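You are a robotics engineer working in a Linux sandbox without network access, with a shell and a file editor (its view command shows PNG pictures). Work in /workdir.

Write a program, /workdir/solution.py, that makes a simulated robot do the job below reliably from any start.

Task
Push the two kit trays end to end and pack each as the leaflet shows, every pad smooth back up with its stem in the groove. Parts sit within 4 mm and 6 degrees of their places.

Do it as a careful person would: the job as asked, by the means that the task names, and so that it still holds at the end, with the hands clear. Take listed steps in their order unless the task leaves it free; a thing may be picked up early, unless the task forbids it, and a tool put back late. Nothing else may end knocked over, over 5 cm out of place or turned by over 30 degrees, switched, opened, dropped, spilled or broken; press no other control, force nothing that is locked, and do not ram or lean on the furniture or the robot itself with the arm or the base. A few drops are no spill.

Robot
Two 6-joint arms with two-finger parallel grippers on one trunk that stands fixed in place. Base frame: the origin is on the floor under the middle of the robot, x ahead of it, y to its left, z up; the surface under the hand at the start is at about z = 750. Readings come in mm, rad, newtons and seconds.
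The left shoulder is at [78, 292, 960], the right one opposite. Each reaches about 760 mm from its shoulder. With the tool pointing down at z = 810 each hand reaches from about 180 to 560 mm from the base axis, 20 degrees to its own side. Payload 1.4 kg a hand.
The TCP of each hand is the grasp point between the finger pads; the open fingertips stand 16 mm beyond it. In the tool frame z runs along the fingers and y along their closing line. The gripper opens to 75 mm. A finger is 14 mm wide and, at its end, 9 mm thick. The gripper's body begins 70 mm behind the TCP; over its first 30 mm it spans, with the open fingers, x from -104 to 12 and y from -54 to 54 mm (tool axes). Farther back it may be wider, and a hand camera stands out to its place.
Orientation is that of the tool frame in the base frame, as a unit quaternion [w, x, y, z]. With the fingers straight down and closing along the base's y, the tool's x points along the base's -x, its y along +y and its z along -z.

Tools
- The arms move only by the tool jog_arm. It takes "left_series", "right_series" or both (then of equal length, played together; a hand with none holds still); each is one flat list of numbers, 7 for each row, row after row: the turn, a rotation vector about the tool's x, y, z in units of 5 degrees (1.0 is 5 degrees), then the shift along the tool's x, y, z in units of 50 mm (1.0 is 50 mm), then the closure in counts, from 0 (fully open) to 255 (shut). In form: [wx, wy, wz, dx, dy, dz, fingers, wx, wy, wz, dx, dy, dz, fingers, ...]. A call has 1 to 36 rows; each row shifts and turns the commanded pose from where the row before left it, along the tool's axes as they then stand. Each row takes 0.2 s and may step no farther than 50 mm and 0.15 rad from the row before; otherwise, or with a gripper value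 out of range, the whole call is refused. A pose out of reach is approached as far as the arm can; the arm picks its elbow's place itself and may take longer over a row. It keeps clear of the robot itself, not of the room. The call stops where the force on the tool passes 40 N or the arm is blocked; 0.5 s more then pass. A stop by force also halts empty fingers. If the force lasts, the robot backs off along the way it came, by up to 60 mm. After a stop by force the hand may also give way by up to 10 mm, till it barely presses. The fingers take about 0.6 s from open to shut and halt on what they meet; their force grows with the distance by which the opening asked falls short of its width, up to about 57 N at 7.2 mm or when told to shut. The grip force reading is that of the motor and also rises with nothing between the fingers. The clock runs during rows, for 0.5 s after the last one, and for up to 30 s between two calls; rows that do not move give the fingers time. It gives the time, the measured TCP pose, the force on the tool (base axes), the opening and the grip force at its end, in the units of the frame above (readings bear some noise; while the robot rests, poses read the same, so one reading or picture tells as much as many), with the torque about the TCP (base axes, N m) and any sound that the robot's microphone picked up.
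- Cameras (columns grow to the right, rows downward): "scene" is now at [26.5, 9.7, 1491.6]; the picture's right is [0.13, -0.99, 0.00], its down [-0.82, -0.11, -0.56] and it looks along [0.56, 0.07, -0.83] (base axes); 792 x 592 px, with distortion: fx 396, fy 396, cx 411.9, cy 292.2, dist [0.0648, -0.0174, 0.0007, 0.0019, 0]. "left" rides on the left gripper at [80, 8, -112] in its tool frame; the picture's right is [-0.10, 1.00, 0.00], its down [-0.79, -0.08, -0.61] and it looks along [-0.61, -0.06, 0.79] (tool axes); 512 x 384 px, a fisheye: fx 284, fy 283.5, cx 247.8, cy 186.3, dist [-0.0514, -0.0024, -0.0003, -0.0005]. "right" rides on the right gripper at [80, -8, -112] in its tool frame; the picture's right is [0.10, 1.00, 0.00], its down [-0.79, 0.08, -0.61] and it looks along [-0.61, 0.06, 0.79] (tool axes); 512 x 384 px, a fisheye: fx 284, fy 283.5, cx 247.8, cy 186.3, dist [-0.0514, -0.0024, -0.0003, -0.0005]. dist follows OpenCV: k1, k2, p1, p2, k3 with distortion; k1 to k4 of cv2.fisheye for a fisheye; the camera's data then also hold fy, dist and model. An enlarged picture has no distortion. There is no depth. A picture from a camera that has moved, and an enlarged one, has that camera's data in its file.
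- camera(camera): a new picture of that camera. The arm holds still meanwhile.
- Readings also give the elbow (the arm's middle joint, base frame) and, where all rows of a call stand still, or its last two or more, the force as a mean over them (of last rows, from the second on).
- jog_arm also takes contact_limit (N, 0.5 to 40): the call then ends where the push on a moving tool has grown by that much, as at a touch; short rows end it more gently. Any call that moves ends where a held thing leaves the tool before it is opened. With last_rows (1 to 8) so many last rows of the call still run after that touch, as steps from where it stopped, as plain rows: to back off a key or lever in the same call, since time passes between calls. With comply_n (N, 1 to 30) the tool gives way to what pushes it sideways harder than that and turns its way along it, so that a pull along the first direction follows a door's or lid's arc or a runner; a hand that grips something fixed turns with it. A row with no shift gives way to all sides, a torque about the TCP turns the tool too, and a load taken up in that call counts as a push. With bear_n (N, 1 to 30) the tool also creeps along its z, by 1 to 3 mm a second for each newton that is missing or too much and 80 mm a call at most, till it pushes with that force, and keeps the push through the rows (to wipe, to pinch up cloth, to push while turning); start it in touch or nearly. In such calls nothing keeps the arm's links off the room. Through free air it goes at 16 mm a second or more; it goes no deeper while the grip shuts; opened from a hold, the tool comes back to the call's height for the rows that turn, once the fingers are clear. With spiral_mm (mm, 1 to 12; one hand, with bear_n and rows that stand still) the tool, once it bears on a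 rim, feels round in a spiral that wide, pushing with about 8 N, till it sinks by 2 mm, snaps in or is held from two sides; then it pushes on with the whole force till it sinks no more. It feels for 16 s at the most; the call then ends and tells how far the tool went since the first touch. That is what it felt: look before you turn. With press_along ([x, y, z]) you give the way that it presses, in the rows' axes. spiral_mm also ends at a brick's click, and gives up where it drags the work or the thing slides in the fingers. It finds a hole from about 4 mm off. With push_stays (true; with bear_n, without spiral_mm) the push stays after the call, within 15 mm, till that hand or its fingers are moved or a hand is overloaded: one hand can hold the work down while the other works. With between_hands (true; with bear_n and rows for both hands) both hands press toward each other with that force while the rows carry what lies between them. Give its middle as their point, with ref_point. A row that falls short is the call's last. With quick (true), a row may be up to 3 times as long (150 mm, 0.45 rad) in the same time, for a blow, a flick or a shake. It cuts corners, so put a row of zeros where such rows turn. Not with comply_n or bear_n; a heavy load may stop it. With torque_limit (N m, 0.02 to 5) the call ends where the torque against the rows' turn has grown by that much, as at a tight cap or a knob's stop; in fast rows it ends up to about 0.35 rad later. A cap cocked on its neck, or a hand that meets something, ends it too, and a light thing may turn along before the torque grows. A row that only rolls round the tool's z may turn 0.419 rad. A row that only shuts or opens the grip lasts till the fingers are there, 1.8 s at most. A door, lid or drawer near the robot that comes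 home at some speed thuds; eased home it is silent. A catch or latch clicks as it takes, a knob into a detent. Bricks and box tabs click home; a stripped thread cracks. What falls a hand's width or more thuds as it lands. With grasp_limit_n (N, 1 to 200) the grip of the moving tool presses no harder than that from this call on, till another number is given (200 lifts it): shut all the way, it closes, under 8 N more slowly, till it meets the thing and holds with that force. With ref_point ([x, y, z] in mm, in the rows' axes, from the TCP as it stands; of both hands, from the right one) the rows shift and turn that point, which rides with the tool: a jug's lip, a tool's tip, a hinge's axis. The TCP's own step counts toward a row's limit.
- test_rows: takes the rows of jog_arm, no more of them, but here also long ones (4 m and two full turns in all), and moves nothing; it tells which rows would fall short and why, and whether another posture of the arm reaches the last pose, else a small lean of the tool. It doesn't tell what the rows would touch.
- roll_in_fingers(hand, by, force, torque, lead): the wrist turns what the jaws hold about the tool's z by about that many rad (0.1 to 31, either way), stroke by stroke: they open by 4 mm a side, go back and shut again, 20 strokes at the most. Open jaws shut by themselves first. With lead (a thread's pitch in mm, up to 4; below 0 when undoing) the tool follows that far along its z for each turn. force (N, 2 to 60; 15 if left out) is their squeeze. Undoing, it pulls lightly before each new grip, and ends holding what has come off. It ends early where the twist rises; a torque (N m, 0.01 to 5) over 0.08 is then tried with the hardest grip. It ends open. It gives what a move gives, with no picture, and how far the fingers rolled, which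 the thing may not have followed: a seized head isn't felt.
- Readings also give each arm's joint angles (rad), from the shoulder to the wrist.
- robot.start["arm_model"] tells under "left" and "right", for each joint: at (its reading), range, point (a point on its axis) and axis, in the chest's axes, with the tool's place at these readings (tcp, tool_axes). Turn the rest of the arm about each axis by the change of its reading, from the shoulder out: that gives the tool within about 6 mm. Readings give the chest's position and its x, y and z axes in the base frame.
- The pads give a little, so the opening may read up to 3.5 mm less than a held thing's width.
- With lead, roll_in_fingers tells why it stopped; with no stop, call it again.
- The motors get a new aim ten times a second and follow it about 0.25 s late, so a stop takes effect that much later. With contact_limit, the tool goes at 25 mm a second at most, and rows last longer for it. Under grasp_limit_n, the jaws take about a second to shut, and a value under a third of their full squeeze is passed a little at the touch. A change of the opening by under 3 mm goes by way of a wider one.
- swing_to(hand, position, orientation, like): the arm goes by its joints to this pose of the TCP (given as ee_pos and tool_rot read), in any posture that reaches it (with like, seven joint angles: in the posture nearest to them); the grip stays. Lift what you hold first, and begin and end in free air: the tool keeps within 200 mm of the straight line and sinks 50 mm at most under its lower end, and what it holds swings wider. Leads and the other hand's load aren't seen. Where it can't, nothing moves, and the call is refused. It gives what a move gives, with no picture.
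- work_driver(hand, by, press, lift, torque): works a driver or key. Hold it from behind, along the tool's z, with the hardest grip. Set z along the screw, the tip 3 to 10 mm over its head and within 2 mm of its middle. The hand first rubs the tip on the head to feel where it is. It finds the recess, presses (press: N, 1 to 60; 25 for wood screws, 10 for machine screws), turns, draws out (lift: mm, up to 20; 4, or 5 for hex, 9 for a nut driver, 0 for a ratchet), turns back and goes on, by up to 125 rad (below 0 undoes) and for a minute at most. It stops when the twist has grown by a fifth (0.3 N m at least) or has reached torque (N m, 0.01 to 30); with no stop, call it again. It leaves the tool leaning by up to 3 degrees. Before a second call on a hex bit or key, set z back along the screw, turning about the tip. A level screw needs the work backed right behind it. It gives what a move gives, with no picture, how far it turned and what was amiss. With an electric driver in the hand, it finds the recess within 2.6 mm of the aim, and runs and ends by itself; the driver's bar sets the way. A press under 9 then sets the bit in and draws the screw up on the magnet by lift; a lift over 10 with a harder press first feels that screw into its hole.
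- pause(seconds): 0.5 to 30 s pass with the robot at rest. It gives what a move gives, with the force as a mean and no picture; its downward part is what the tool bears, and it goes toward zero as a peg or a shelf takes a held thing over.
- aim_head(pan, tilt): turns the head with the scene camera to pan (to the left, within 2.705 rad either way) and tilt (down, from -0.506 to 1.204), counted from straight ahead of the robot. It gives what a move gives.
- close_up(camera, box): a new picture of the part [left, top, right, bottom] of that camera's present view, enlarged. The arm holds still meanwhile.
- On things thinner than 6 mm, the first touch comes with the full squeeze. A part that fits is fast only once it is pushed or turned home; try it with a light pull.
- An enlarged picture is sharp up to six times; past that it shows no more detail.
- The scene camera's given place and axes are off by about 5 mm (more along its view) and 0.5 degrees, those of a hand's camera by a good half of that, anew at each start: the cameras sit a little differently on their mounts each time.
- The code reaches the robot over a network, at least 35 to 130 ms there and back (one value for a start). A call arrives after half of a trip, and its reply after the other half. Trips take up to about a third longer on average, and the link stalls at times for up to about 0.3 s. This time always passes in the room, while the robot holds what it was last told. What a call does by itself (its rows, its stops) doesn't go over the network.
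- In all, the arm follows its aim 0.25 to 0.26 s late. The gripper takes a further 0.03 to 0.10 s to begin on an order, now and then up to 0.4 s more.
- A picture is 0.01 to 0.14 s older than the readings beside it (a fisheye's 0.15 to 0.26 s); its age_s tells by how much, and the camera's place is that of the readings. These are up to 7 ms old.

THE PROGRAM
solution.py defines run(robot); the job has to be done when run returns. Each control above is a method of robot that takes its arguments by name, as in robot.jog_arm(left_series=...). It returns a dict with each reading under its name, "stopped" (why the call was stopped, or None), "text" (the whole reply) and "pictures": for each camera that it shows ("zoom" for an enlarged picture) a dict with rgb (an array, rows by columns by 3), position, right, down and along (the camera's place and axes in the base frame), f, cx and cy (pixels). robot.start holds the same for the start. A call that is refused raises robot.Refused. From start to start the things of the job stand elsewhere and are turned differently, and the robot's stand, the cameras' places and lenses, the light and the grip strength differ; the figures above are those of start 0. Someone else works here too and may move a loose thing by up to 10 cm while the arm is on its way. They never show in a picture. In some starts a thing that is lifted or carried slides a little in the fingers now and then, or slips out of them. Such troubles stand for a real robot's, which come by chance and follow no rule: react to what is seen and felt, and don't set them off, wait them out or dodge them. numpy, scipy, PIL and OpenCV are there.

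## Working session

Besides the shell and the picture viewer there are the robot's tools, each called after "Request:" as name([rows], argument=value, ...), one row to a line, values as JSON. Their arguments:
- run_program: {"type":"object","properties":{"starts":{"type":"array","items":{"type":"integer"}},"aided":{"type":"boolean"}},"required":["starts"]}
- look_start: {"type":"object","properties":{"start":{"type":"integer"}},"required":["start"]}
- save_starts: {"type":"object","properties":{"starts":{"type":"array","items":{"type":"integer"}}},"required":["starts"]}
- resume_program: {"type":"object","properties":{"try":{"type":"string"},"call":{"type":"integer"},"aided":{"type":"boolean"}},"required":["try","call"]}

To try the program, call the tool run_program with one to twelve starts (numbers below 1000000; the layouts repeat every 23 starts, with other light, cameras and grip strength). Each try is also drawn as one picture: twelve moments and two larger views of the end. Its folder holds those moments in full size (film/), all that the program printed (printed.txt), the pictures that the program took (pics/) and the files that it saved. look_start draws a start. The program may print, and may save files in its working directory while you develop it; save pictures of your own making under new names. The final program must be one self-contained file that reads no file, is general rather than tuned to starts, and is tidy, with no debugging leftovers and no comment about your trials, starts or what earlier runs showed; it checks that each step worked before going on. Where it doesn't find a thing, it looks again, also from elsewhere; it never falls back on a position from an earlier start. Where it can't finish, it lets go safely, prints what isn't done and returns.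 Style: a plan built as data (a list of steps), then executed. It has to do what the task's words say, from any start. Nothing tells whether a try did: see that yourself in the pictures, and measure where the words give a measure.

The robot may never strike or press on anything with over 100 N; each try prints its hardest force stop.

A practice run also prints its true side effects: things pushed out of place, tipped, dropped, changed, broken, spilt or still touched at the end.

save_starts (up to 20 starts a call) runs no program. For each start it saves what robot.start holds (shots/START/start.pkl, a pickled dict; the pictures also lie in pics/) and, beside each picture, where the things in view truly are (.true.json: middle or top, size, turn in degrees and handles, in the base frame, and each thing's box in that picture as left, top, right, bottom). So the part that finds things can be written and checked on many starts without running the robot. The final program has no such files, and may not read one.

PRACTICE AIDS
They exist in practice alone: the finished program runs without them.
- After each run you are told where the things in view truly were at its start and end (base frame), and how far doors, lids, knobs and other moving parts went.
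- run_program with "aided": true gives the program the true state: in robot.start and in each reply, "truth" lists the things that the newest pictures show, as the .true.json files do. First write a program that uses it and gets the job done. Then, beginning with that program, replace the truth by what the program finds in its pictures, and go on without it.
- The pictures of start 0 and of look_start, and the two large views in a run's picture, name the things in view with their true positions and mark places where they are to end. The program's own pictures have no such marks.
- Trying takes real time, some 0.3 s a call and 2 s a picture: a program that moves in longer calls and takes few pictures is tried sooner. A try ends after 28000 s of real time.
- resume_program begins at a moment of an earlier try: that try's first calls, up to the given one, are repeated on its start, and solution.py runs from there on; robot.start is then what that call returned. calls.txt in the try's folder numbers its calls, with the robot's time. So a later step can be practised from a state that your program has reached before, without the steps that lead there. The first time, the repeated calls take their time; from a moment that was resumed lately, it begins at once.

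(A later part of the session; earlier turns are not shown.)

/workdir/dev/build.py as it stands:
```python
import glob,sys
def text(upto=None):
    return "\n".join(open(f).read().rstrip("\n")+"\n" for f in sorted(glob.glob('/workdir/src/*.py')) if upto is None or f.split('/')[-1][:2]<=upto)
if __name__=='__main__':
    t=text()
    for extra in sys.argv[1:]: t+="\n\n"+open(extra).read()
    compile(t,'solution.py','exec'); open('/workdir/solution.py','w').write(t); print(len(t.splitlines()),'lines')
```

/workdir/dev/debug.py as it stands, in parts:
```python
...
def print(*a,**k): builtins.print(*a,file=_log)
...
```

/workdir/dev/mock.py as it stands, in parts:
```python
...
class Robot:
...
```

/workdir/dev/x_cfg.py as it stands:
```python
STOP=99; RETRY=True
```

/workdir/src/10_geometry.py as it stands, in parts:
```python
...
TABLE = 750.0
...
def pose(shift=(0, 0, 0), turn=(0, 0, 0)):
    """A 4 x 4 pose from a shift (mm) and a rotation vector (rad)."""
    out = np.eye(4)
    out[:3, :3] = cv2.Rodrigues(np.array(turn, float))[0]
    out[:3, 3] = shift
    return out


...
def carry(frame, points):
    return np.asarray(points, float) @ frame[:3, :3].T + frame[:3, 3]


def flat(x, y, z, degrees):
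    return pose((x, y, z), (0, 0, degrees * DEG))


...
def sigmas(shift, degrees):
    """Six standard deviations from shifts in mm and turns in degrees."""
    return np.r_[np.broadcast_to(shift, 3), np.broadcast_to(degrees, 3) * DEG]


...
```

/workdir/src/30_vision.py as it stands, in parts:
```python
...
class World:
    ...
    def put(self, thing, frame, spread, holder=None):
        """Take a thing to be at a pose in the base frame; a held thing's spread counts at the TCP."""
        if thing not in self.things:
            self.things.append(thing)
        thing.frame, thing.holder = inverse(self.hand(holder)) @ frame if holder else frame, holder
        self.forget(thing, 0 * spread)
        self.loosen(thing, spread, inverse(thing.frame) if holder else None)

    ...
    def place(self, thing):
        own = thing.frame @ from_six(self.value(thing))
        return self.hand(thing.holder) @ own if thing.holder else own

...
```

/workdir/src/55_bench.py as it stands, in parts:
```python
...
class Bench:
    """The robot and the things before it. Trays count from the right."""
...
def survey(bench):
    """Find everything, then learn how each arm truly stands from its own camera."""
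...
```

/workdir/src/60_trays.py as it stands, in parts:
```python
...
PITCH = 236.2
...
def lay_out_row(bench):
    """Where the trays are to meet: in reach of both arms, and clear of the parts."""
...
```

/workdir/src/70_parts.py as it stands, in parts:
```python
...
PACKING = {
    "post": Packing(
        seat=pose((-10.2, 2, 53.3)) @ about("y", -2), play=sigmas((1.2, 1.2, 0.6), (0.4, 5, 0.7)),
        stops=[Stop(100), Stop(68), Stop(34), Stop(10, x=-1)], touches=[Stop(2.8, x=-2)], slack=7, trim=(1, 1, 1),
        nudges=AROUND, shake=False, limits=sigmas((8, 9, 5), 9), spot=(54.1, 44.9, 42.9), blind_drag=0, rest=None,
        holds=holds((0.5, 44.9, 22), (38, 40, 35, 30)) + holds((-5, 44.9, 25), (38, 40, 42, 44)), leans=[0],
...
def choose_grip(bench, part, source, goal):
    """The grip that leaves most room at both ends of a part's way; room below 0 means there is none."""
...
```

```bash
cd /workdir; for s in 51 53 57; do awk '/^== 6 /{p=1} /^== 7 /{p=0} p' runs/079_start$s/log.txt | grep "^  v.* link\|press\|release\|pick link" | cut -c1-110 | tail -14; echo; done; cat dev/tv.py | head -20; ls runs/079_start53 | head -20 | tr '\n' ' '; ls runs/079_start53/pics | wc -l
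```

```text
  v100 s link 2: True 0.51/0.84 L180 d=[0.4, 1.5, -0.2, -1.6, -0.5, 0.4]
  press r x3 [-0.9, 0.3, 1.1, -0.1, 0.0, -0.0] F [-0.3  0.1  5. ]
  v101 r link 2: True 0.77/0.88 L180 d=[-0.0, 0.9, -0.1, -1.2, -0.2, -0.1]
  v102 s link 2: True 0.85/0.88 L180 d=[0.1, 0.6, -0.1, -0.7, -0.1, 0.1]
  press r x3 [-1.2, 1.5, 0.4, 0.2, 0.3, 0.0] F [-3.6  0.5  0.6]
  release at [3.3, -2.4, 23.8, -6.3, -1.1, 0.6] F [-3.6  0.5  0.6]
  v104 r link 2: False 0.11/0.25 L160 d=[6.6, -2.9, 3.1, -0.3, 0.7, 0.6]
  v105 s link 2: False 0.12/0.60 L124 d=[10.5, -0.4, 3.9, -0.7, 0.6, 2.2]
  v107 r link 2: False 0.52/0.56 L200 d=[2.8, -0.8, 1.3, -0.6, 0.4, 1.4]
  v108 s link 2: False 0.62/0.61 L144 d=[1.2, -1.1, 0.2, -0.3, 0.2, 1.6]
  v110 r link 2: False 0.60/0.60 L208 d=[1.9, -0.8, 0.3, -0.5, 0.5, 1.6]
  v111 s link 2: False 0.60/0.61 L142 d=[1.2, -0.9, 0.5, -0.5, -0.0, 1.7]
  v113 r link 2: False 0.57/0.57 L210 d=[2.4, -0.8, 0.5, -0.5, 0.6, 1.6]
  v114 s link 2: False 0.63/0.63 L142 d=[1.2, -1.3, 0.2, -0.2, 0.1, 1.4]

  v108 r link 2: True 0.95 L282 d=[-0.5, 0.1, 0.7, -0.1, 0.3, 0.1]
  v109 r link 2: True 0.94 L276 d=[-0.8, -0.5, 0.3, 0.0, 0.0, -0.1]
  v110 r link 2: True 1.00 L180 d=[0.1, -2.2, 0.2, -0.5, -0.2, -0.3]
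  v111 s link 2: True 1.00 L202 d=[-0.4, -1.2, -1.1, -0.2, 0.4, -0.2]
  v112 r link 2: True 0.92 L180 d=[0.0, 0.2, 0.4, 0.0, 0.0, -0.0]
  v113 s link 2: True 0.93 L190 d=[-0.0, -0.3, -0.4, -0.1, 0.0, -0.0]
  press r x3 [0.9, -0.8, 3.9, -0.3, -0.7, -0.3] F [-1.6 -0.9  9. ]
  v114 r link 2: True 0.83/0.93 L180 d=[-0.1, -0.3, 1.0, -3.5, -0.0, 0.3]
  v115 s link 2: True 0.75/0.97 L172 d=[0.1, -1.5, -0.7, -0.6, -0.0, 0.1]
  release at [2.3, -2.4, 24.7, -4.5, -0.6, 0.0] F [-1.6 -0.9  9. ]
  v121 r link 2: True 0.30/0.76 L182 d=[10.6, -2.9, 2.0, -1.8, 1.4, 5.9]
  v122 s link 2: True 0.20/0.90 L120 d=[-1.4, 0.2, -0.0, -0.4, -0.1, -0.5]
  v124 r link 2: False 0.61/0.70 L210 d=[3.3, 0.1, -0.8, -0.3, -0.5, 0.5]
  v125 s link 2: True 0.70/0.75 L134 d=[0.8, 0.7, 0.1, -0.2, 0.1, 0.7]

  v105 s link 2: True 0.85 L202 d=[-0.2, 0.1, -1.2, -0.5, 0.3, -0.2]
  press r x3 [1.8, -0.4, 4.4, -0.2, -0.8, 0.2] F [ 0.5 -0.8  9.3]
  v106 r link 2: True 0.85/0.89 L170 d=[0.0, -0.4, 0.8, -1.7, 0.1, 0.1]
  v107 s link 2: True 0.91 L200 d=[-0.1, -0.3, -0.5, -0.2, 0.1, -0.1]
  press r x3 [-0.4, -0.0, 3.9, -0.0, -0.3, -0.1] F [-1.4 -0.7  8.5]
  v108 r link 2: True 0.89 L164 d=[0.0, -0.9, 0.5, -2.4, 0.0, 0.0]
  v109 s link 2: True 0.88 L196 d=[-0.1, 0.1, -1.4, -1.2, 0.3, -0.1]
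  press r x3 [-0.6, -0.2, 0.9, -0.1, -0.0, 0.1] F [-2.5 -0.3  5.5]
  v110 r link 2: True 0.82/0.81 L170 d=[0.1, 0.2, 0.6, -0.3, 0.1, -0.0]
  v111 s link 2: True 0.74/0.88 L198 d=[-0.1, 0.7, -0.7, -0.6, 0.2, -0.0]
  press r x3 [-0.3, 0.5, 1.3, 0.2, 0.3, -0.0] F [-4.3 -0.1  3.6]
  release at [4.0, -2.3, 24.9, -3.9, 0.7, -0.1] F [-4.3 -0.1  3.6]
  v113 r link 2: False 0.58/0.65 L206 d=[2.8, 0.0, 0.1, -0.6, -0.4, 1.0]
  v114 s link 2: True 0.83/0.80 L138 d=[0.1, 0.1, -0.0, -0.4, -0.3, 1.8]

import sys,cv2,numpy as np
from cam import tile
run=sys.argv[1]; cols=int(sys.argv[2]); w=int(sys.argv[3]); ims=[]
for n in sys.argv[4:]:
    im=cv2.imread(f'/workdir/runs/{run}/v{int(n):03d}.jpg') if n.isdigit() else cv2.imread(f'/workdir/runs/{run}/{n}')
    if im is None: continue
    s=min(w/im.shape[1],w*.8/im.shape[0]); im=cv2.resize(im,None,fx=s,fy=s,interpolation=cv2.INTER_AREA if s<1 else cv2.INTER_CUBIC); cv2.putText(im,n[-16:],(5,18),0,.6,(0,255,255),2); ims.append(im)
cv2.imwrite('/workdir/v/a.png',tile(ims,cols))
calls.txt end_L.jpg end_R.jpg film film.png log.txt moves.txt pics printed.txt solution.py state_0_0.pkl state_10_516.pkl state_11_591.pkl state_11_717.pkl state_12_599.pkl state_12_750.pkl state_13_632.pkl state_14_687.pkl state_17_758.pkl state_18_760.pkl 646
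```

```bash
cd /workdir; python dev/tv.py 079_start53 3 600 112 114 115 121 122 124
```

```text
(no output)
```

View /workdir/v/a.png

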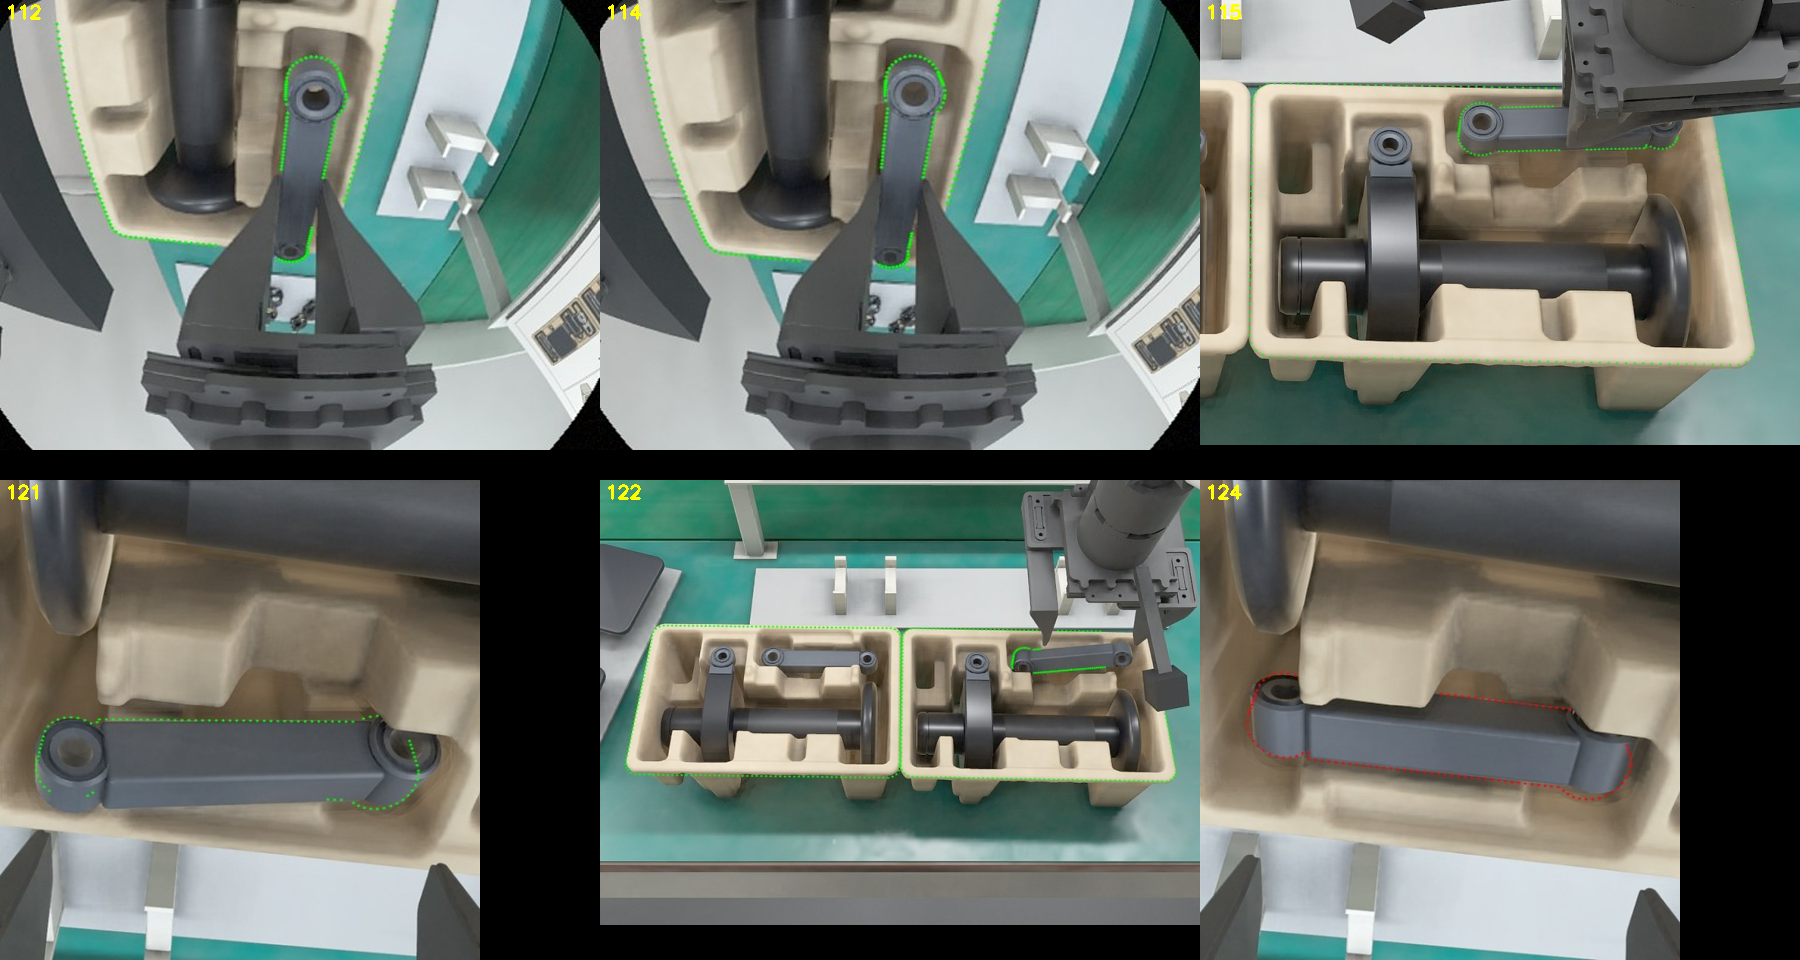

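```bash
cd /workdir; ls runs | cut -c1-3 | uniq -c | tail -14 | tr '\n' ' '; echo; for r in 073 075 077; do python dev/rel.py $r link 2>/dev/null | sed 's/ hand [^>]*>/ >/; s/ seen.*//' | cut -c1-110; done; awk '/^== 6 /{p=1} /^== 7 /{p=0} p' runs/079_start57/log.txt | grep "belief link\|settle\|press\|pick" | cut -c1-100 | head -16
```

```text
      1 066       1 067       1 068       1 069       1 070       1 071      12 072       1 073       1 074       1 075       1 076      12 077      12 078      12 079 
35 #5r true -1,2,20 e42 y0 err 1.3,-1.2,-3.7 rot 1.4,-1.0,0.0 > -1,2,17 e52 > 0,2,17 e48 y0
35 #6r true 0,1,16 e31 y0 err -0.4,-1.4,0.8 rot 3.6,-0.3,-0.2 > 1,2,-1 e17 > 1,2,0 e16 y-2
36 #5r true 1,1,14 e17 y0 err 0.5,-0.7,0.0 rot -0.2,-0.6,-0.4 > 1,0,0 e17 > 1,0,0 e17 y0
36 #6r true 0,4,17 e39 y0 err -0.6,-1.8,1.0 rot 8.1,-0.1,-0.1 > 0,4,0 e16 > 0,4,0 e16 y0
38 #5l true 0,2,13 e17 y0 err 0.1,-1.1,0.8 rot -0.0,-0.0,-0.1 > 1,2,-1 e17 > 1,2,0 e16 y1
38 #6r true 0,2,12 e18 y0 err 1.1,-1.0,1.1 rot 1.8,-1.0,-0.1 > 0,3,0 e16 > 0,3,0 e16 y0
39 #5r true 0,1,13 e45 y0 err 0.3,-1.3,-0.4 rot -0.5,0.2,-0.2 > 0,3,0 e17 > 0,3,0 e17 y0
39 #6r true 1,1,12 e19 y-1 err -1.1,-1.6,-1.8 rot 0.6,0.1,-0.5 > 1,1,0 e16 > 1,1,0 e16 y-1
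40 #5r true 2,1,12 e17 y1 err 0.8,-0.7,-1.4 rot 0.2,-0.3,0.2 > 1,0,0 e17 > 1,0,0 e16 y0
40 #6r true 2,3,15 e17 y0 err -1.1,-3.3,1.2 rot 0.3,-0.6,-0.0 > 1,3,0 e16 > 1,3,0 e16 y0
41 #5r true 2,1,13 e18 y0 err -1.3,-0.5,0.8 rot 1.1,-0.3,0.3 > 1,2,0 e16 > 1,2,0 e17 y1
41 #6r true 1,0,14 e17 y0 err -0.3,-0.8,-0.3 rot 0.1,-0.3,0.4 > 0,0,0 e16 > 0,0,0 e16 y0
43 #5r true -1,-2,13 e21 y-1 err 0.7,0.2,-0.3 rot -1.3,-0.1,-0.1 > 0,-2,-1 e17 > 0,-2,0 e16 y0
43 #6r true 0,-5,15 e34 y0 err 0.0,3.0,-0.3 rot -0.5,-0.1,-0.1 > 1,-7,-1 e17 > 1,-5,0 e16 y0
44 #5r true 1,2,14 e17 y0 err -0.2,-1.5,0.1 rot 1.7,-0.0,0.2 > 1,1,0 e16 > 1,1,0 e16 y-1
44 #6r true 2,-2,22 e23 y-2 err -1.2,0.9,-2.4 rot 0.2,-0.5,-0.1 > -2,-2,0 e17 > -2,-2,0 e17 y0
45 #5l true 2,0,14 e17 y1 err -0.8,0.1,-0.6 rot -0.1,-0.3,0.0 > 1,0,-1 e17 > 1,0,0 e16 y1
45 #6r true 1,-1,13 e19 y0 err 0.5,0.4,-1.5 rot 0.3,0.5,0.2 > 2,1,0 e16 > 2,1,0 e16 y1
46 #5l true 0,-1,12 e17 y0 err -0.1,-0.4,0.3 rot -0.5,-0.1,-0.4 > 1,-1,0 e16 > 1,-1,0 e16 y0
46 #6r true -1,1,12 e18 y0 err 2.2,-0.9,-0.0 rot 0.1,-1.1,-0.0 > -1,2,0 e17 > -1,2,0 e17 y0
49 #5r true 1,0,14 e17 y0 err -0.4,0.3,-0.7 rot -1.5,-0.3,-0.2 > 1,0,0 e17 > 1,0,0 e16 y0
49 #6r true -1,0,12 e26 y0 err 0.1,0.5,0.0 rot 3.9,-0.3,-0.4 > -1,2,0 e17 > -1,2,0 e16 y0
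 pick link 2 right room 54 at [338.5, -494.8, 756.0, 0.4, -0.2, -6.7] grip [0.0, -2.6, 26.5, -11.8, 
  settle r x1 [-1.1, 0.4, 0.1, -0.2, -0.2, -0.2]
  settle r x1 [0.2, -0.6, -0.1, 0.1, 0.1, 0.0]
    belief link true [ 50.6 -46.3 140. ] belief err [-1.4 -1.3 -2.6] yaw -90.0 tilt 0 z [131. 148.]
  settle r x2 [-0.8, -0.5, -0.5, -0.1, 0.0, -0.1]
    belief link true [ 47.5 -41.4 117. ] belief err [-1.3 -1.3 -2.5] yaw -89.0 tilt 1 z [108. 126.]
  settle r x1 [-0.2, 0.3, -0.9, -0.1, 0.1, -0.2]
  settle r x4 [-0.1, 0.0, 2.6, 0.1, -0.1, 0.1]
  press r x3 [0.0, -0.1, 4.9, 0.1, -0.4, -0.0] F [-3.2 -1.   8.4]
  settle r x2 [0.4, 0.0, -0.5, 0.0, -0.1, -0.1]
    belief link true [ 47.5 -42.4 117. ] belief err [-0.5 -1.4 -2. ] yaw -89.0 tilt 2 z [108. 127.]
  settle r x3 [-0.3, -0.5, -1.2, -0.0, 0.0, -0.1]
  settle r x5 [1.9, 0.4, 1.5, 0.1, -0.4, -0.0]
  press r x3 [1.8, -0.4, 4.4, -0.2, -0.8, 0.2] F [ 0.5 -0.8  9.3]
  settle r x2 [-0.2, 0.3, -1.3, -0.1, 0.4, -0.2]
    belief link true [ 49.5 -41.3 117. ] belief err [-1.5 -1.3 -2.2] yaw -89.0 tilt 2 z [107. 126.]
```

```bash
cd /workdir; cat dev/go.sh; cat dev/x_force.py | head -30; sed -n 1,200p dev/debug.py | cut -c1-220
```

```text
#!/bin/bash
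# usage: go.sh STOP [RUN/state_file] [extra python]
cd /workdir; { echo "STOP=$1"; [ -n "$2" ] && echo "RESUME='$2'"; echo "$3"; } > dev/x_cfg.py; python dev/build.py dev/debug.py dev/x_cfg.py
_put3=put_down
def put_down(bench,part,tray,packing):
    if part.kind.name=='pad' and tray is bench.trays[0]:
        y=(-2.5,2,0)[int(bench.place(tray)[0,3])%3]
        packing=packing._replace(stops=[Stop(22,x=3.2,y=y),Stop(12,x=3.2,y=y)],touches=[Stop(8,x=3.2,y=y,pitch=1)],shake=False,slack=9)
    _put3(bench,part,tray,packing)
# ---- development only
import pickle, time, json
np.set_printoptions(precision=1, suppress=True, linewidth=200)
import builtins
_log=open('log.txt','w',buffering=1); _moves=open('moves.txt','w',buffering=1)
def print(*a,**k): builtins.print(*a,file=_log)
def say(*a): print(*a); builtins.print(*a)
_count=[0]; _shown=[]; _T0=time.time()
def six(f): return np.round(to_six(f)/sigmas(1,1),1).tolist()
def _draw(view,items,fits):
    im=np.ascontiguousarray((255*(view.rgb/255.)**.6).astype('u1'))
    for shape,rel,others,color in fits:
        for p in edges(view,shape,rel,others)[1]: cv2.circle(im,tuple((p*16).astype(int)),12,color,-1,cv2.LINE_AA,4)
    return im
_obs=World.observe; _match=World.match; _learn=World.learn; _pic=Sight.picture
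_last={}
def _picture(self,arm,points):
    v=_pic(self,arm,points)
    if v is not None: _count[0]+=1; v.n=_count[0]; v.fits=[]
    return v
def _m(self,view,thing,slack=0.0):
    f=_match(self,view,thing,slack); _last.setdefault('fits',[]).append(f); return f
def _save(view): cv2.imwrite(f'v{view.n:03d}.jpg',_draw(view,None,view.fits)[:,:,::-1],[cv2.IMWRITE_JPEG_QUALITY,88])
def _o(self,view,thing):
    _last['fits']=[]; before=self.relative(view,thing); others=self.around(view,thing)
    r=_obs(self,view,thing); f=max(_last['fits'],key=lambda f:f.share)
    print(f"  v{view.n} {view.arm.side[0] if view.arm else 's'} {thing.name}: {r} {'/'.join(f'{g.share:.2f}' for g in _last['fits'])} L{f.length:.0f} d={six(inverse(before)@(self.relative(view,thing) if r else f.pose))}"
    view.fits.append((thing.shape,self.relative(view,thing) if r else f.pose,others,(0,255,0) if r else (255,0,0))); _save(view)
    return r
World.observe=_o; World.match=_m; Sight.picture=_picture
_admit=Sight.admit
def _a(self,thing,frame,*a):
    r=_admit(self,thing,frame,*a); print(f'  v{_count[0]} admit {thing.name} {r}',six(self.world.place(thing) if r else frame)); return r
Sight.admit=_a
_find=Sight.find
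_NAME={'tray':'kit tray','post':'kit post','link':'kit link arm','pad':'kit charging pad','pouch':'kit screw pouch','cable':'kit cable bundle'}
def _true(kind,t):
    f=flat(*t['centre'],t['yaw']+(90 if kind in('tray','link','pad') else 0))@pose(-np.array(_MID.get(kind,(0,0,51)),float)); f[2,3]=KINDS[kind].heights[0]; return f
def _f(self,things,*a,**k):
    lost=_find(self,things,*a,**k); kind=things[0].kind
    if lost: say('VISION missed',len(lost),kind.name,'hand' if len(a)>1 else 'head')
    if _rb[0].truth:
        _rb[0].camera(camera='scene'); T=[_true(kind.name,t) for t in _rb[0].truth if t['name']==_NAME[kind.name]]
        for th in things:
            if th in lost or not T: continue
            f=self.world.place(th); g=min(T,key=lambda g:np.linalg.norm((g-f)[:3,3])); d=np.linalg.norm((g-f)[:3,3]); h=wrapped(heading(g)-heading(f))
            if d>35 or abs(h)>8: say(f'VISION wrong {th.name} {d:.0f} {h:.0f}')
    if FIX and not _B[0].row and a:
        _rb[0].camera(camera='scene'); T=[_true(kind.name,t) for t in _rb[0].truth if t['name']==_NAME[kind.name]]
        for th in things:
            if th in lost: continue
            f=self.world.place(th); g=min(T,key=lambda g:np.linalg.norm((g-f)[:3,3])); d=np.linalg.norm((g-f)[:3,3]); h=wrapped(heading(g)-heading(f))
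            if d>22 or abs(h)>8: say(f'VISION wrong {th.name} {d:.0f} {h:.0f}'); self.world.drop(th); lost.append(th)
        for th in lost[:]:
            for g in T:
                if all(o.shape is not th.shape or np.linalg.norm((self.world.place(o)-g)[:3,3])>22 for o in self.world.things):
                    self.world.put(th,g,sigmas((5,5,.5),(.5,.5,1))); r=self.look(None,th); say('VISION fixed',th.name,r); lost.remove(th); break
    return lost
Sight.find=_f
def calib(world):
    for k in world.blocks:
        if isinstance(k,tuple) and k[1] in('joints','mount','stand'): print('   ',k[0].side,k[1],world.value(k)/(DEG if k[1] in('joints','sag') else sigmas(1,1)))
    print('    scene',world.value('scene')/sigmas(1,1))
# ---- harness: call count, truth, saved states
class _Robot:
    def __init__(s,r): s.r=r; s.n=0; s.start=r.start; s.Refused=r.Refused; s.truth=[]; s.t=0
    def __getattr__(s,k):
        f=getattr(s.r,k)
        def g(**kw):
            if s.n>1500: raise RuntimeError('too many calls')
            o=f(**kw); s.n+=1; s.t=o.get('time_s',s.t)
            if o.get('truth'): s.truth=o['truth']; _watch(s,k)
            if o.get('stopped'): print('  STOPPED',o['stopped'])
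            for l in o.get('text','').splitlines():
                if any(w in l.lower() for w in('sound','heard','thud','click')): print('  SOUND',l[:200])
            if k=='jog_arm':
                side='left' if 'left_series' in kw else 'right'
                _moves.write(f"{s.n} t{s.t:.1f} {side[0]} rows {len(kw[side+'_series'])//7} q {np.round(o[side+'_joint angles'],2).tolist()} p {o[side+'_ee_pos']} gap {o[side+'_finger_gap']} F {o[side+'_force']} \n")
                for kk,v in o.items():
                    if kk not in _KNOWN and not kk.startswith(('left_','right_')) and 'joints allow' not in kk: print('  REPLY',s.n,kk,str(v)[:200])
            if k=='jog_arm': s.last=o
            return o
        return g
_seen={}; _KNOWN={'stopped','text','pictures','truth','time_s','chest position','chest axes','head pan, tilt'}
def _watch(r,k):
    if k not in('camera','close_up'): return
    with open('truth.jsonl','a') as f: f.write(json.dumps([r.n,r.t,[(t['name'],t['centre'],t['yaw'],t['tilt'],t['foot_top_z']) for t in r.truth],[(a.gap,six(a.hand)) for a in _B[0].arms] if _B[0] else None])+'\n')
    for t in r.truth:
        old=_seen.setdefault(t['name'],[]); c=np.array(t['centre']); full=len(old)>=(2 if t['name'].startswith('kit') else 1)
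        d=[np.linalg.norm(c-o) for o in old]
        if d and min(d)<6: old[int(np.argmin(d))]=c; continue
        if not full: old.append(c); continue
        same=[np.array(u['centre']) for u in r.truth if u['name']==t['name'] and u is not t]
        d=[x+(1e4 if any(np.linalg.norm(o-u)<6 for u in same) else 0) for x,o in zip(d,old)]; i=int(np.argmin(d))
        held=_B[0] and any(x.holder and x.kind and x.kind.name in t['name'] and np.linalg.norm(_B[0].place(x)[:3,3]-c)<60 for x in _B[0].world.things)
        if not held and not(t['name']=='kit tray' and _pushing[0]): print(f"  MOVED call {r.n} {t['name']} {old[i]} -> {c} yaw {t['yaw']} tilt {t['tilt']} z {t['foot_top_z']}")
        old[i]=c
_pushing=[0]
_G=globals(); _rb=[None]
def _names(): return {id(v):k for k,v in _G.items() if isinstance(v,(type,Shape))}
def _dump(bench,name):
    names=_names()
    class P(pickle.Pickler):
        def persistent_id(s,o):
            if o is _rb[0]: return '@robot'
            return names.get(id(o)) if isinstance(o,(type,Shape)) and getattr(o,'__module__','')==Shape.__module__ else None
    for v in bench.sight.lenses.values(): v.rgb=v.rgb[:2,:2]; v.tones={}; v.slopes={}
    P(open(name,'wb')).dump(bench)
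def _load(path):
    class U(pickle.Unpickler):
        def persistent_load(s,k): return _rb[0] if k=='@robot' else _G[k]
    b=U(open(path,'rb')).load()
    for a in b.arms:
        if not isinstance(a.load,tuple): a.load=NO_LOAD
        a.fingers.shape=hand_shape(round(a.gap))
        c=a.chain; c.twists=np.zeros((6,4,4)); c.twists[:,:3,:3]=np.cross(np.eye(3),c.axes[:,None]); c.twists[:,:3,3]=np.cross(c.points,c.axes)
    for k,ts in b.things.items():
        for t in ts: t.kind=KINDS[k]; t.__dict__.setdefault('failed_picks',[]); t.__dict__.setdefault('origin',None); t.__dict__.setdefault('fell_at',None); t.shape=KINDS[k].shape
    return b
_perform=perform; _run=run; RESUME=None; STOP=99; RETRY=False; GOON=False; FIX=False; VERB=False; ZOOM=True
def perform(bench,step):
    i=PLAN.index(step) if step in PLAN else -1; r=_rb[0]
    _B[0]=bench
    if i==STOP: _dump(bench,f'state_{i}_{r.n}.pkl')
    if i>=STOP: return True
    _dump(bench,f'state_{i}_{r.n}.pkl'); print(f'== {i} {step.what} call {r.n} t {r.t:.0f} real {time.time()-_T0:.0f}',*(['ROW',np.array(six(inverse(beside(bench,bench.trays[0]))@bench.place(bench.trays[0])))[[0,1,5]]] i
    ok=_perform(bench,step) if RETRY else _once(bench,step)
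    if not ok: say('FAILED',step.what)
    if not ok and GOON and i>2 and step.action is not pack: return True
    if not ok and GOON and i>2:
        ps=[p for p in bench.things[step.arguments[0]] if p not in bench.packed]
        for p in sorted(ps,key=lambda p:(not p.holder,p.frame is not None))[:1]:
            if p.holder: p.holder.bear(NO_LOAD); p.holder.open(75)
            bench.world.drop(p); bench.packed[p]=None
        return True
    return ok
def run(robot):
    import traceback
    try: _run2(robot)
    except Exception as e: print(traceback.format_exc()); say('CRASH',repr(e)[:100])
def _run2(robot):
    r=_rb[0]=_Robot(robot)
    if RESUME:
        _,i,n=RESUME.split('/')[-1][:-4].split('_'); r.n=int(n); b=_B[0]=_load('/workdir/runs/'+RESUME)
        for s in PLAN[int(i):]:
            if not perform(b,s): print('not done',s.what); break
        try: b.use(None)
        except Trouble as e: print(e)
    else: _run(r)
    _report(r)
    say(f'== end call {r.n} t {r.t:.0f} real {time.time()-_T0:.0f}')
_B=[None]
_MID={'post':(7.5,0,1),'link':(0,0,8),'pad':(-11,0,4),'pouch':(0,0,15),'cable':(-.5,.8,7)}
def _tframe(k): return flat(*k['centre'][:2],750,k['yaw']+90)
def _cmp(bench,part,tray,tag='belief'):
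    T=_rb[0].truth; c=carry(bench.place(part),_MID[part.kind.name]); tp=bench.place(tray)
    near=lambda name,p:min([t for t in T if name in t['name']],key=lambda t:np.linalg.norm(np.subtract(t['centre'],p)),default=None)
    t,k=near(part.kind.name+(' ' if part.kind.name in('link','cable') else ''),c),near('kit tray',tp[:3,3]+(0,0,50))
    if t and k: print(f'    {tag} {part.kind.name} true',carry(inverse(_tframe(k)),t['centre']),'belief err',carry(inverse(tp),c)-carry(inverse(_tframe(k)),t['centre']),'yaw',wrapped(t['yaw']-k['yaw']-90),'tilt',t['tilt'
def _report(r):
    if r.start.get('truth') is None and not r.truth: return
    r.camera(camera='scene'); T=r.truth; trays=[t for t in T if t['name']=='kit tray']; b=_B[0]
    for t in T:
        if t['name'].startswith('kit') and t not in trays and trays:
            k=min(trays,key=lambda k:np.hypot(*np.subtract(k['centre'],t['centre'])[:2])); p=carry(inverse(_tframe(k)),t['centre'])
            if abs(p[0])<75 and abs(p[1])<120: print(' TRUE',t['name'][4:],'tray',k['centre'][1],p,'yaw',wrapped(t['yaw']-k['yaw']-90),'tilt',t['tilt'],'z',np.subtract(t['foot_top_z'],750))
    if ZOOM and b:
        for n,t in zip('RL',b.trays):
            if t.frame is not None: cv2.imwrite(f'end_{n}.jpg',_pic(b.sight,None,carry(b.place(t),TRAY.points)).rgb[:,:,::-1])
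_lu=line_up
def line_up(bench,part,tray):
    try: return _lu(bench,part,tray)
    finally: _cmp(bench,part,tray)
_push=push
def push(bench,tray,goal,spot):
    print(f' push {tray.name} at {spot.point[:2]} way {spot.way[:2]} need {shortfall(spot,bench.place(tray),goal):.1f} from {six(bench.place(tray))}')
    _push(bench,tray,goal,spot); print(f'  -> left {shortfall(spot,bench.place(tray),goal):.1f} at {six(bench.place(tray))}')
_settle=Arm.work_to; _press=Arm.press
def _p(self,goal,**k):
    n=_rb[0].n; _press(self,goal,**k); print(f'  press {self.side[0]} x{_rb[0].n-n} {np.round(difference(self.hand,goal)/sigmas(1,1),1).tolist()} F {self.force}')
Arm.press=_p
def _s(self,goal,*a,**k):
    n=_rb[0].n
    try: return _settle(self,goal,*a,**k)
    finally: print(f'  settle {self.side[0]} x{_rb[0].n-n} {np.round(difference(self.hand,goal)/sigmas(1,1),1).tolist()}'+(f' bias {self.friction.mean[:,0]*1e3} F {self.force}' if VERB else ''))
Arm.work_to=_s
_track=Bench.track
def _t(self,arm,thing):
    _pushing[0]=1
    try: _track(self,arm,thing)
    finally: _pushing[0]=0
    pass; print('    hand in thing',six(inverse(self.place(thing))@arm.hand@inverse(WEDGE)),'F',arm.force)
Bench.track=_t
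def _once(bench,step):
    try: step.action(bench,*step.arguments); return True
    except Trouble as e:
        print('TROUBLE',e); return False
_pick=pick_up; _put=put_down; _open=Arm.open; _pack=pack
def pick_up(bench,part,grip):
    print(f' pick {part.name} {grip.arm.side} room {grip.room:.0f} at {six(bench.place(part))} grip {six(grip.pick@inverse(DOWN))}')
```

```bash
cd /workdir/dev; cat > rows2.py <<'EOF'
from mock import *
for n in (2,11,13,22,3):
    r=Robot(n); b=Bench(r); survey(b); x,m,_=lay_out_row(b)
    def span(*kinds): return np.concatenate([carry(b.place(t),t.shape.points)[:,1] for k in kinds for t in b.things[k]])
    posts=max(b.place(p)[0,3] for p in b.things['post'])
    for margin in (20,12):
      m=min(-10,span('pad').min()-PITCH-margin)
      for x in (posts-174,posts-190,posts-200):
        o=[]
        for dx,dy,yaw in ((0,0,0),(5,-5,3),(5,-5,0),(-5,5,0),(5,5,0)):
            R=flat(x+dx,m-PITCH/2+dy,TABLE,yaw); b.world.put(b.trays[0],R,sigmas(1,1)); b.world.put(b.trays[1],R@pose((0,PITCH,0)),sigmas(1,1))
            o.append(['%.0f'%max(choose_grip(b,p,b.place(p),b.place(t)@PACKING['pad'].seat).room,-9) for t in b.trays for p in b.things['pad']])
        print(n,margin,'x %.0f m %.0f'%(x,m),' | '.join(','.join(a) for a in o))
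EOF
python rows2.py
```

```text
2 20 x 386 m -41 3,9,15,46 | 4,-9,19,46 | 8,4,13,46 | -3,9,12,46 | 2,9,12,46
2 20 x 370 m -41 -2,9,15,46 | -2,-9,17,46 | 4,8,18,46 | -4,10,12,46 | -3,9,12,46
2 20 x 360 m -41 -3,9,15,46 | -2,-2,16,46 | -2,9,18,46 | -4,12,12,46 | -4,10,12,46
2 12 x 386 m -33 -2,9,6,46 | -0,0,15,46 | 2,9,15,46 | -3,13,-3,46 | -2,10,-2,46
2 12 x 370 m -33 -3,12,6,46 | -3,4,13,46 | -2,9,15,46 | -4,17,-2,46 | -3,15,-3,46
2 12 x 360 m -33 -4,14,6,46 | -3,6,17,46 | -4,9,15,46 | -4,20,-2,46 | -4,17,-2,46
11 20 x 386 m -50 -9,2,21,34 | -9,-9,21,38 | -9,-9,21,43 | -9,8,21,25 | -9,5,21,25
11 20 x 370 m -50 -9,5,21,34 | -9,-9,21,38 | -9,-1,21,43 | -9,9,21,25 | -9,9,21,25
11 20 x 360 m -50 -9,7,21,34 | -9,-9,21,37 | -9,1,21,43 | -9,9,21,25 | -9,9,21,25
11 12 x 386 m -42 -9,9,21,20 | -9,-9,21,26 | -9,3,21,29 | -9,9,21,20 | -9,9,21,20
11 12 x 370 m -42 -9,9,21,20 | -9,-9,21,24 | -9,7,21,29 | -9,9,21,20 | -9,9,21,20
11 12 x 360 m -42 -9,9,21,20 | -9,-3,21,23 | -9,9,21,29 | -9,10,21,20 | -9,9,21,20
13 20 x 436 m -10 24,11,72,47 | 6,6,66,47 | 17,9,74,47 | 18,18,67,47 | 14,14,74,47
13 20 x 420 m -10 17,17,58,47 | 12,9,58,47 | 23,11,61,47 | 23,23,58,47 | 20,20,61,47
13 20 x 410 m -10 21,21,58,47 | 15,9,58,47 | 15,15,58,47 | 15,15,58,47 | 23,23,58,47
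13 12 x 436 m -10 24,11,72,47 | 6,6,66,47 | 17,9,74,47 | 18,18,67,47 | 14,14,74,47
13 12 x 420 m -10 17,17,58,47 | 12,9,58,47 | 23,11,61,47 | 23,23,58,47 | 20,20,61,47
13 12 x 410 m -10 21,21,58,47 | 15,9,58,47 | 15,15,58,47 | 15,15,58,47 | 23,23,58,47
22 20 x 436 m -10 24,11,44,45 | 6,6,54,47 | 17,9,54,47 | 18,18,34,37 | 14,14,38,37
22 20 x 420 m -10 17,17,44,45 | 12,9,54,47 | 23,11,54,47 | 23,23,34,37 | 20,20,34,37
22 20 x 410 m -10 21,21,44,45 | 15,9,54,47 | 15,15,54,47 | 15,15,34,37 | 23,23,34,37
22 12 x 436 m -10 24,11,44,45 | 6,6,54,47 | 17,9,54,47 | 18,18,34,37 | 14,14,38,37
22 12 x 420 m -10 17,17,44,45 | 12,9,54,47 | 23,11,54,47 | 23,23,34,37 | 20,20,34,37
22 12 x 410 m -10 21,21,44,45 | 15,9,54,47 | 15,15,54,47 | 15,15,34,37 | 23,23,34,37
3 20 x 436 m -10 23,11,44,45 | 6,6,60,45 | 17,9,54,45 | 17,17,34,45 | 14,14,36,45
3 20 x 420 m -10 17,17,42,45 | 12,9,58,45 | 23,11,52,45 | 23,23,32,45 | 20,20,32,45
3 20 x 410 m -10 21,21,42,45 | 15,9,58,45 | 14,14,52,45 | 15,15,32,45 | 23,23,32,45
3 12 x 436 m -10 23,11,44,45 | 6,6,60,45 | 17,9,54,45 | 17,17,34,45 | 14,14,36,45
3 12 x 420 m -10 17,17,42,45 | 12,9,58,45 | 23,11,52,45 | 23,23,32,45 | 20,20,32,45
3 12 x 410 m -10 21,21,42,45 | 15,9,58,45 | 14,14,52,45 | 15,15,32,45 | 23,23,32,45
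```

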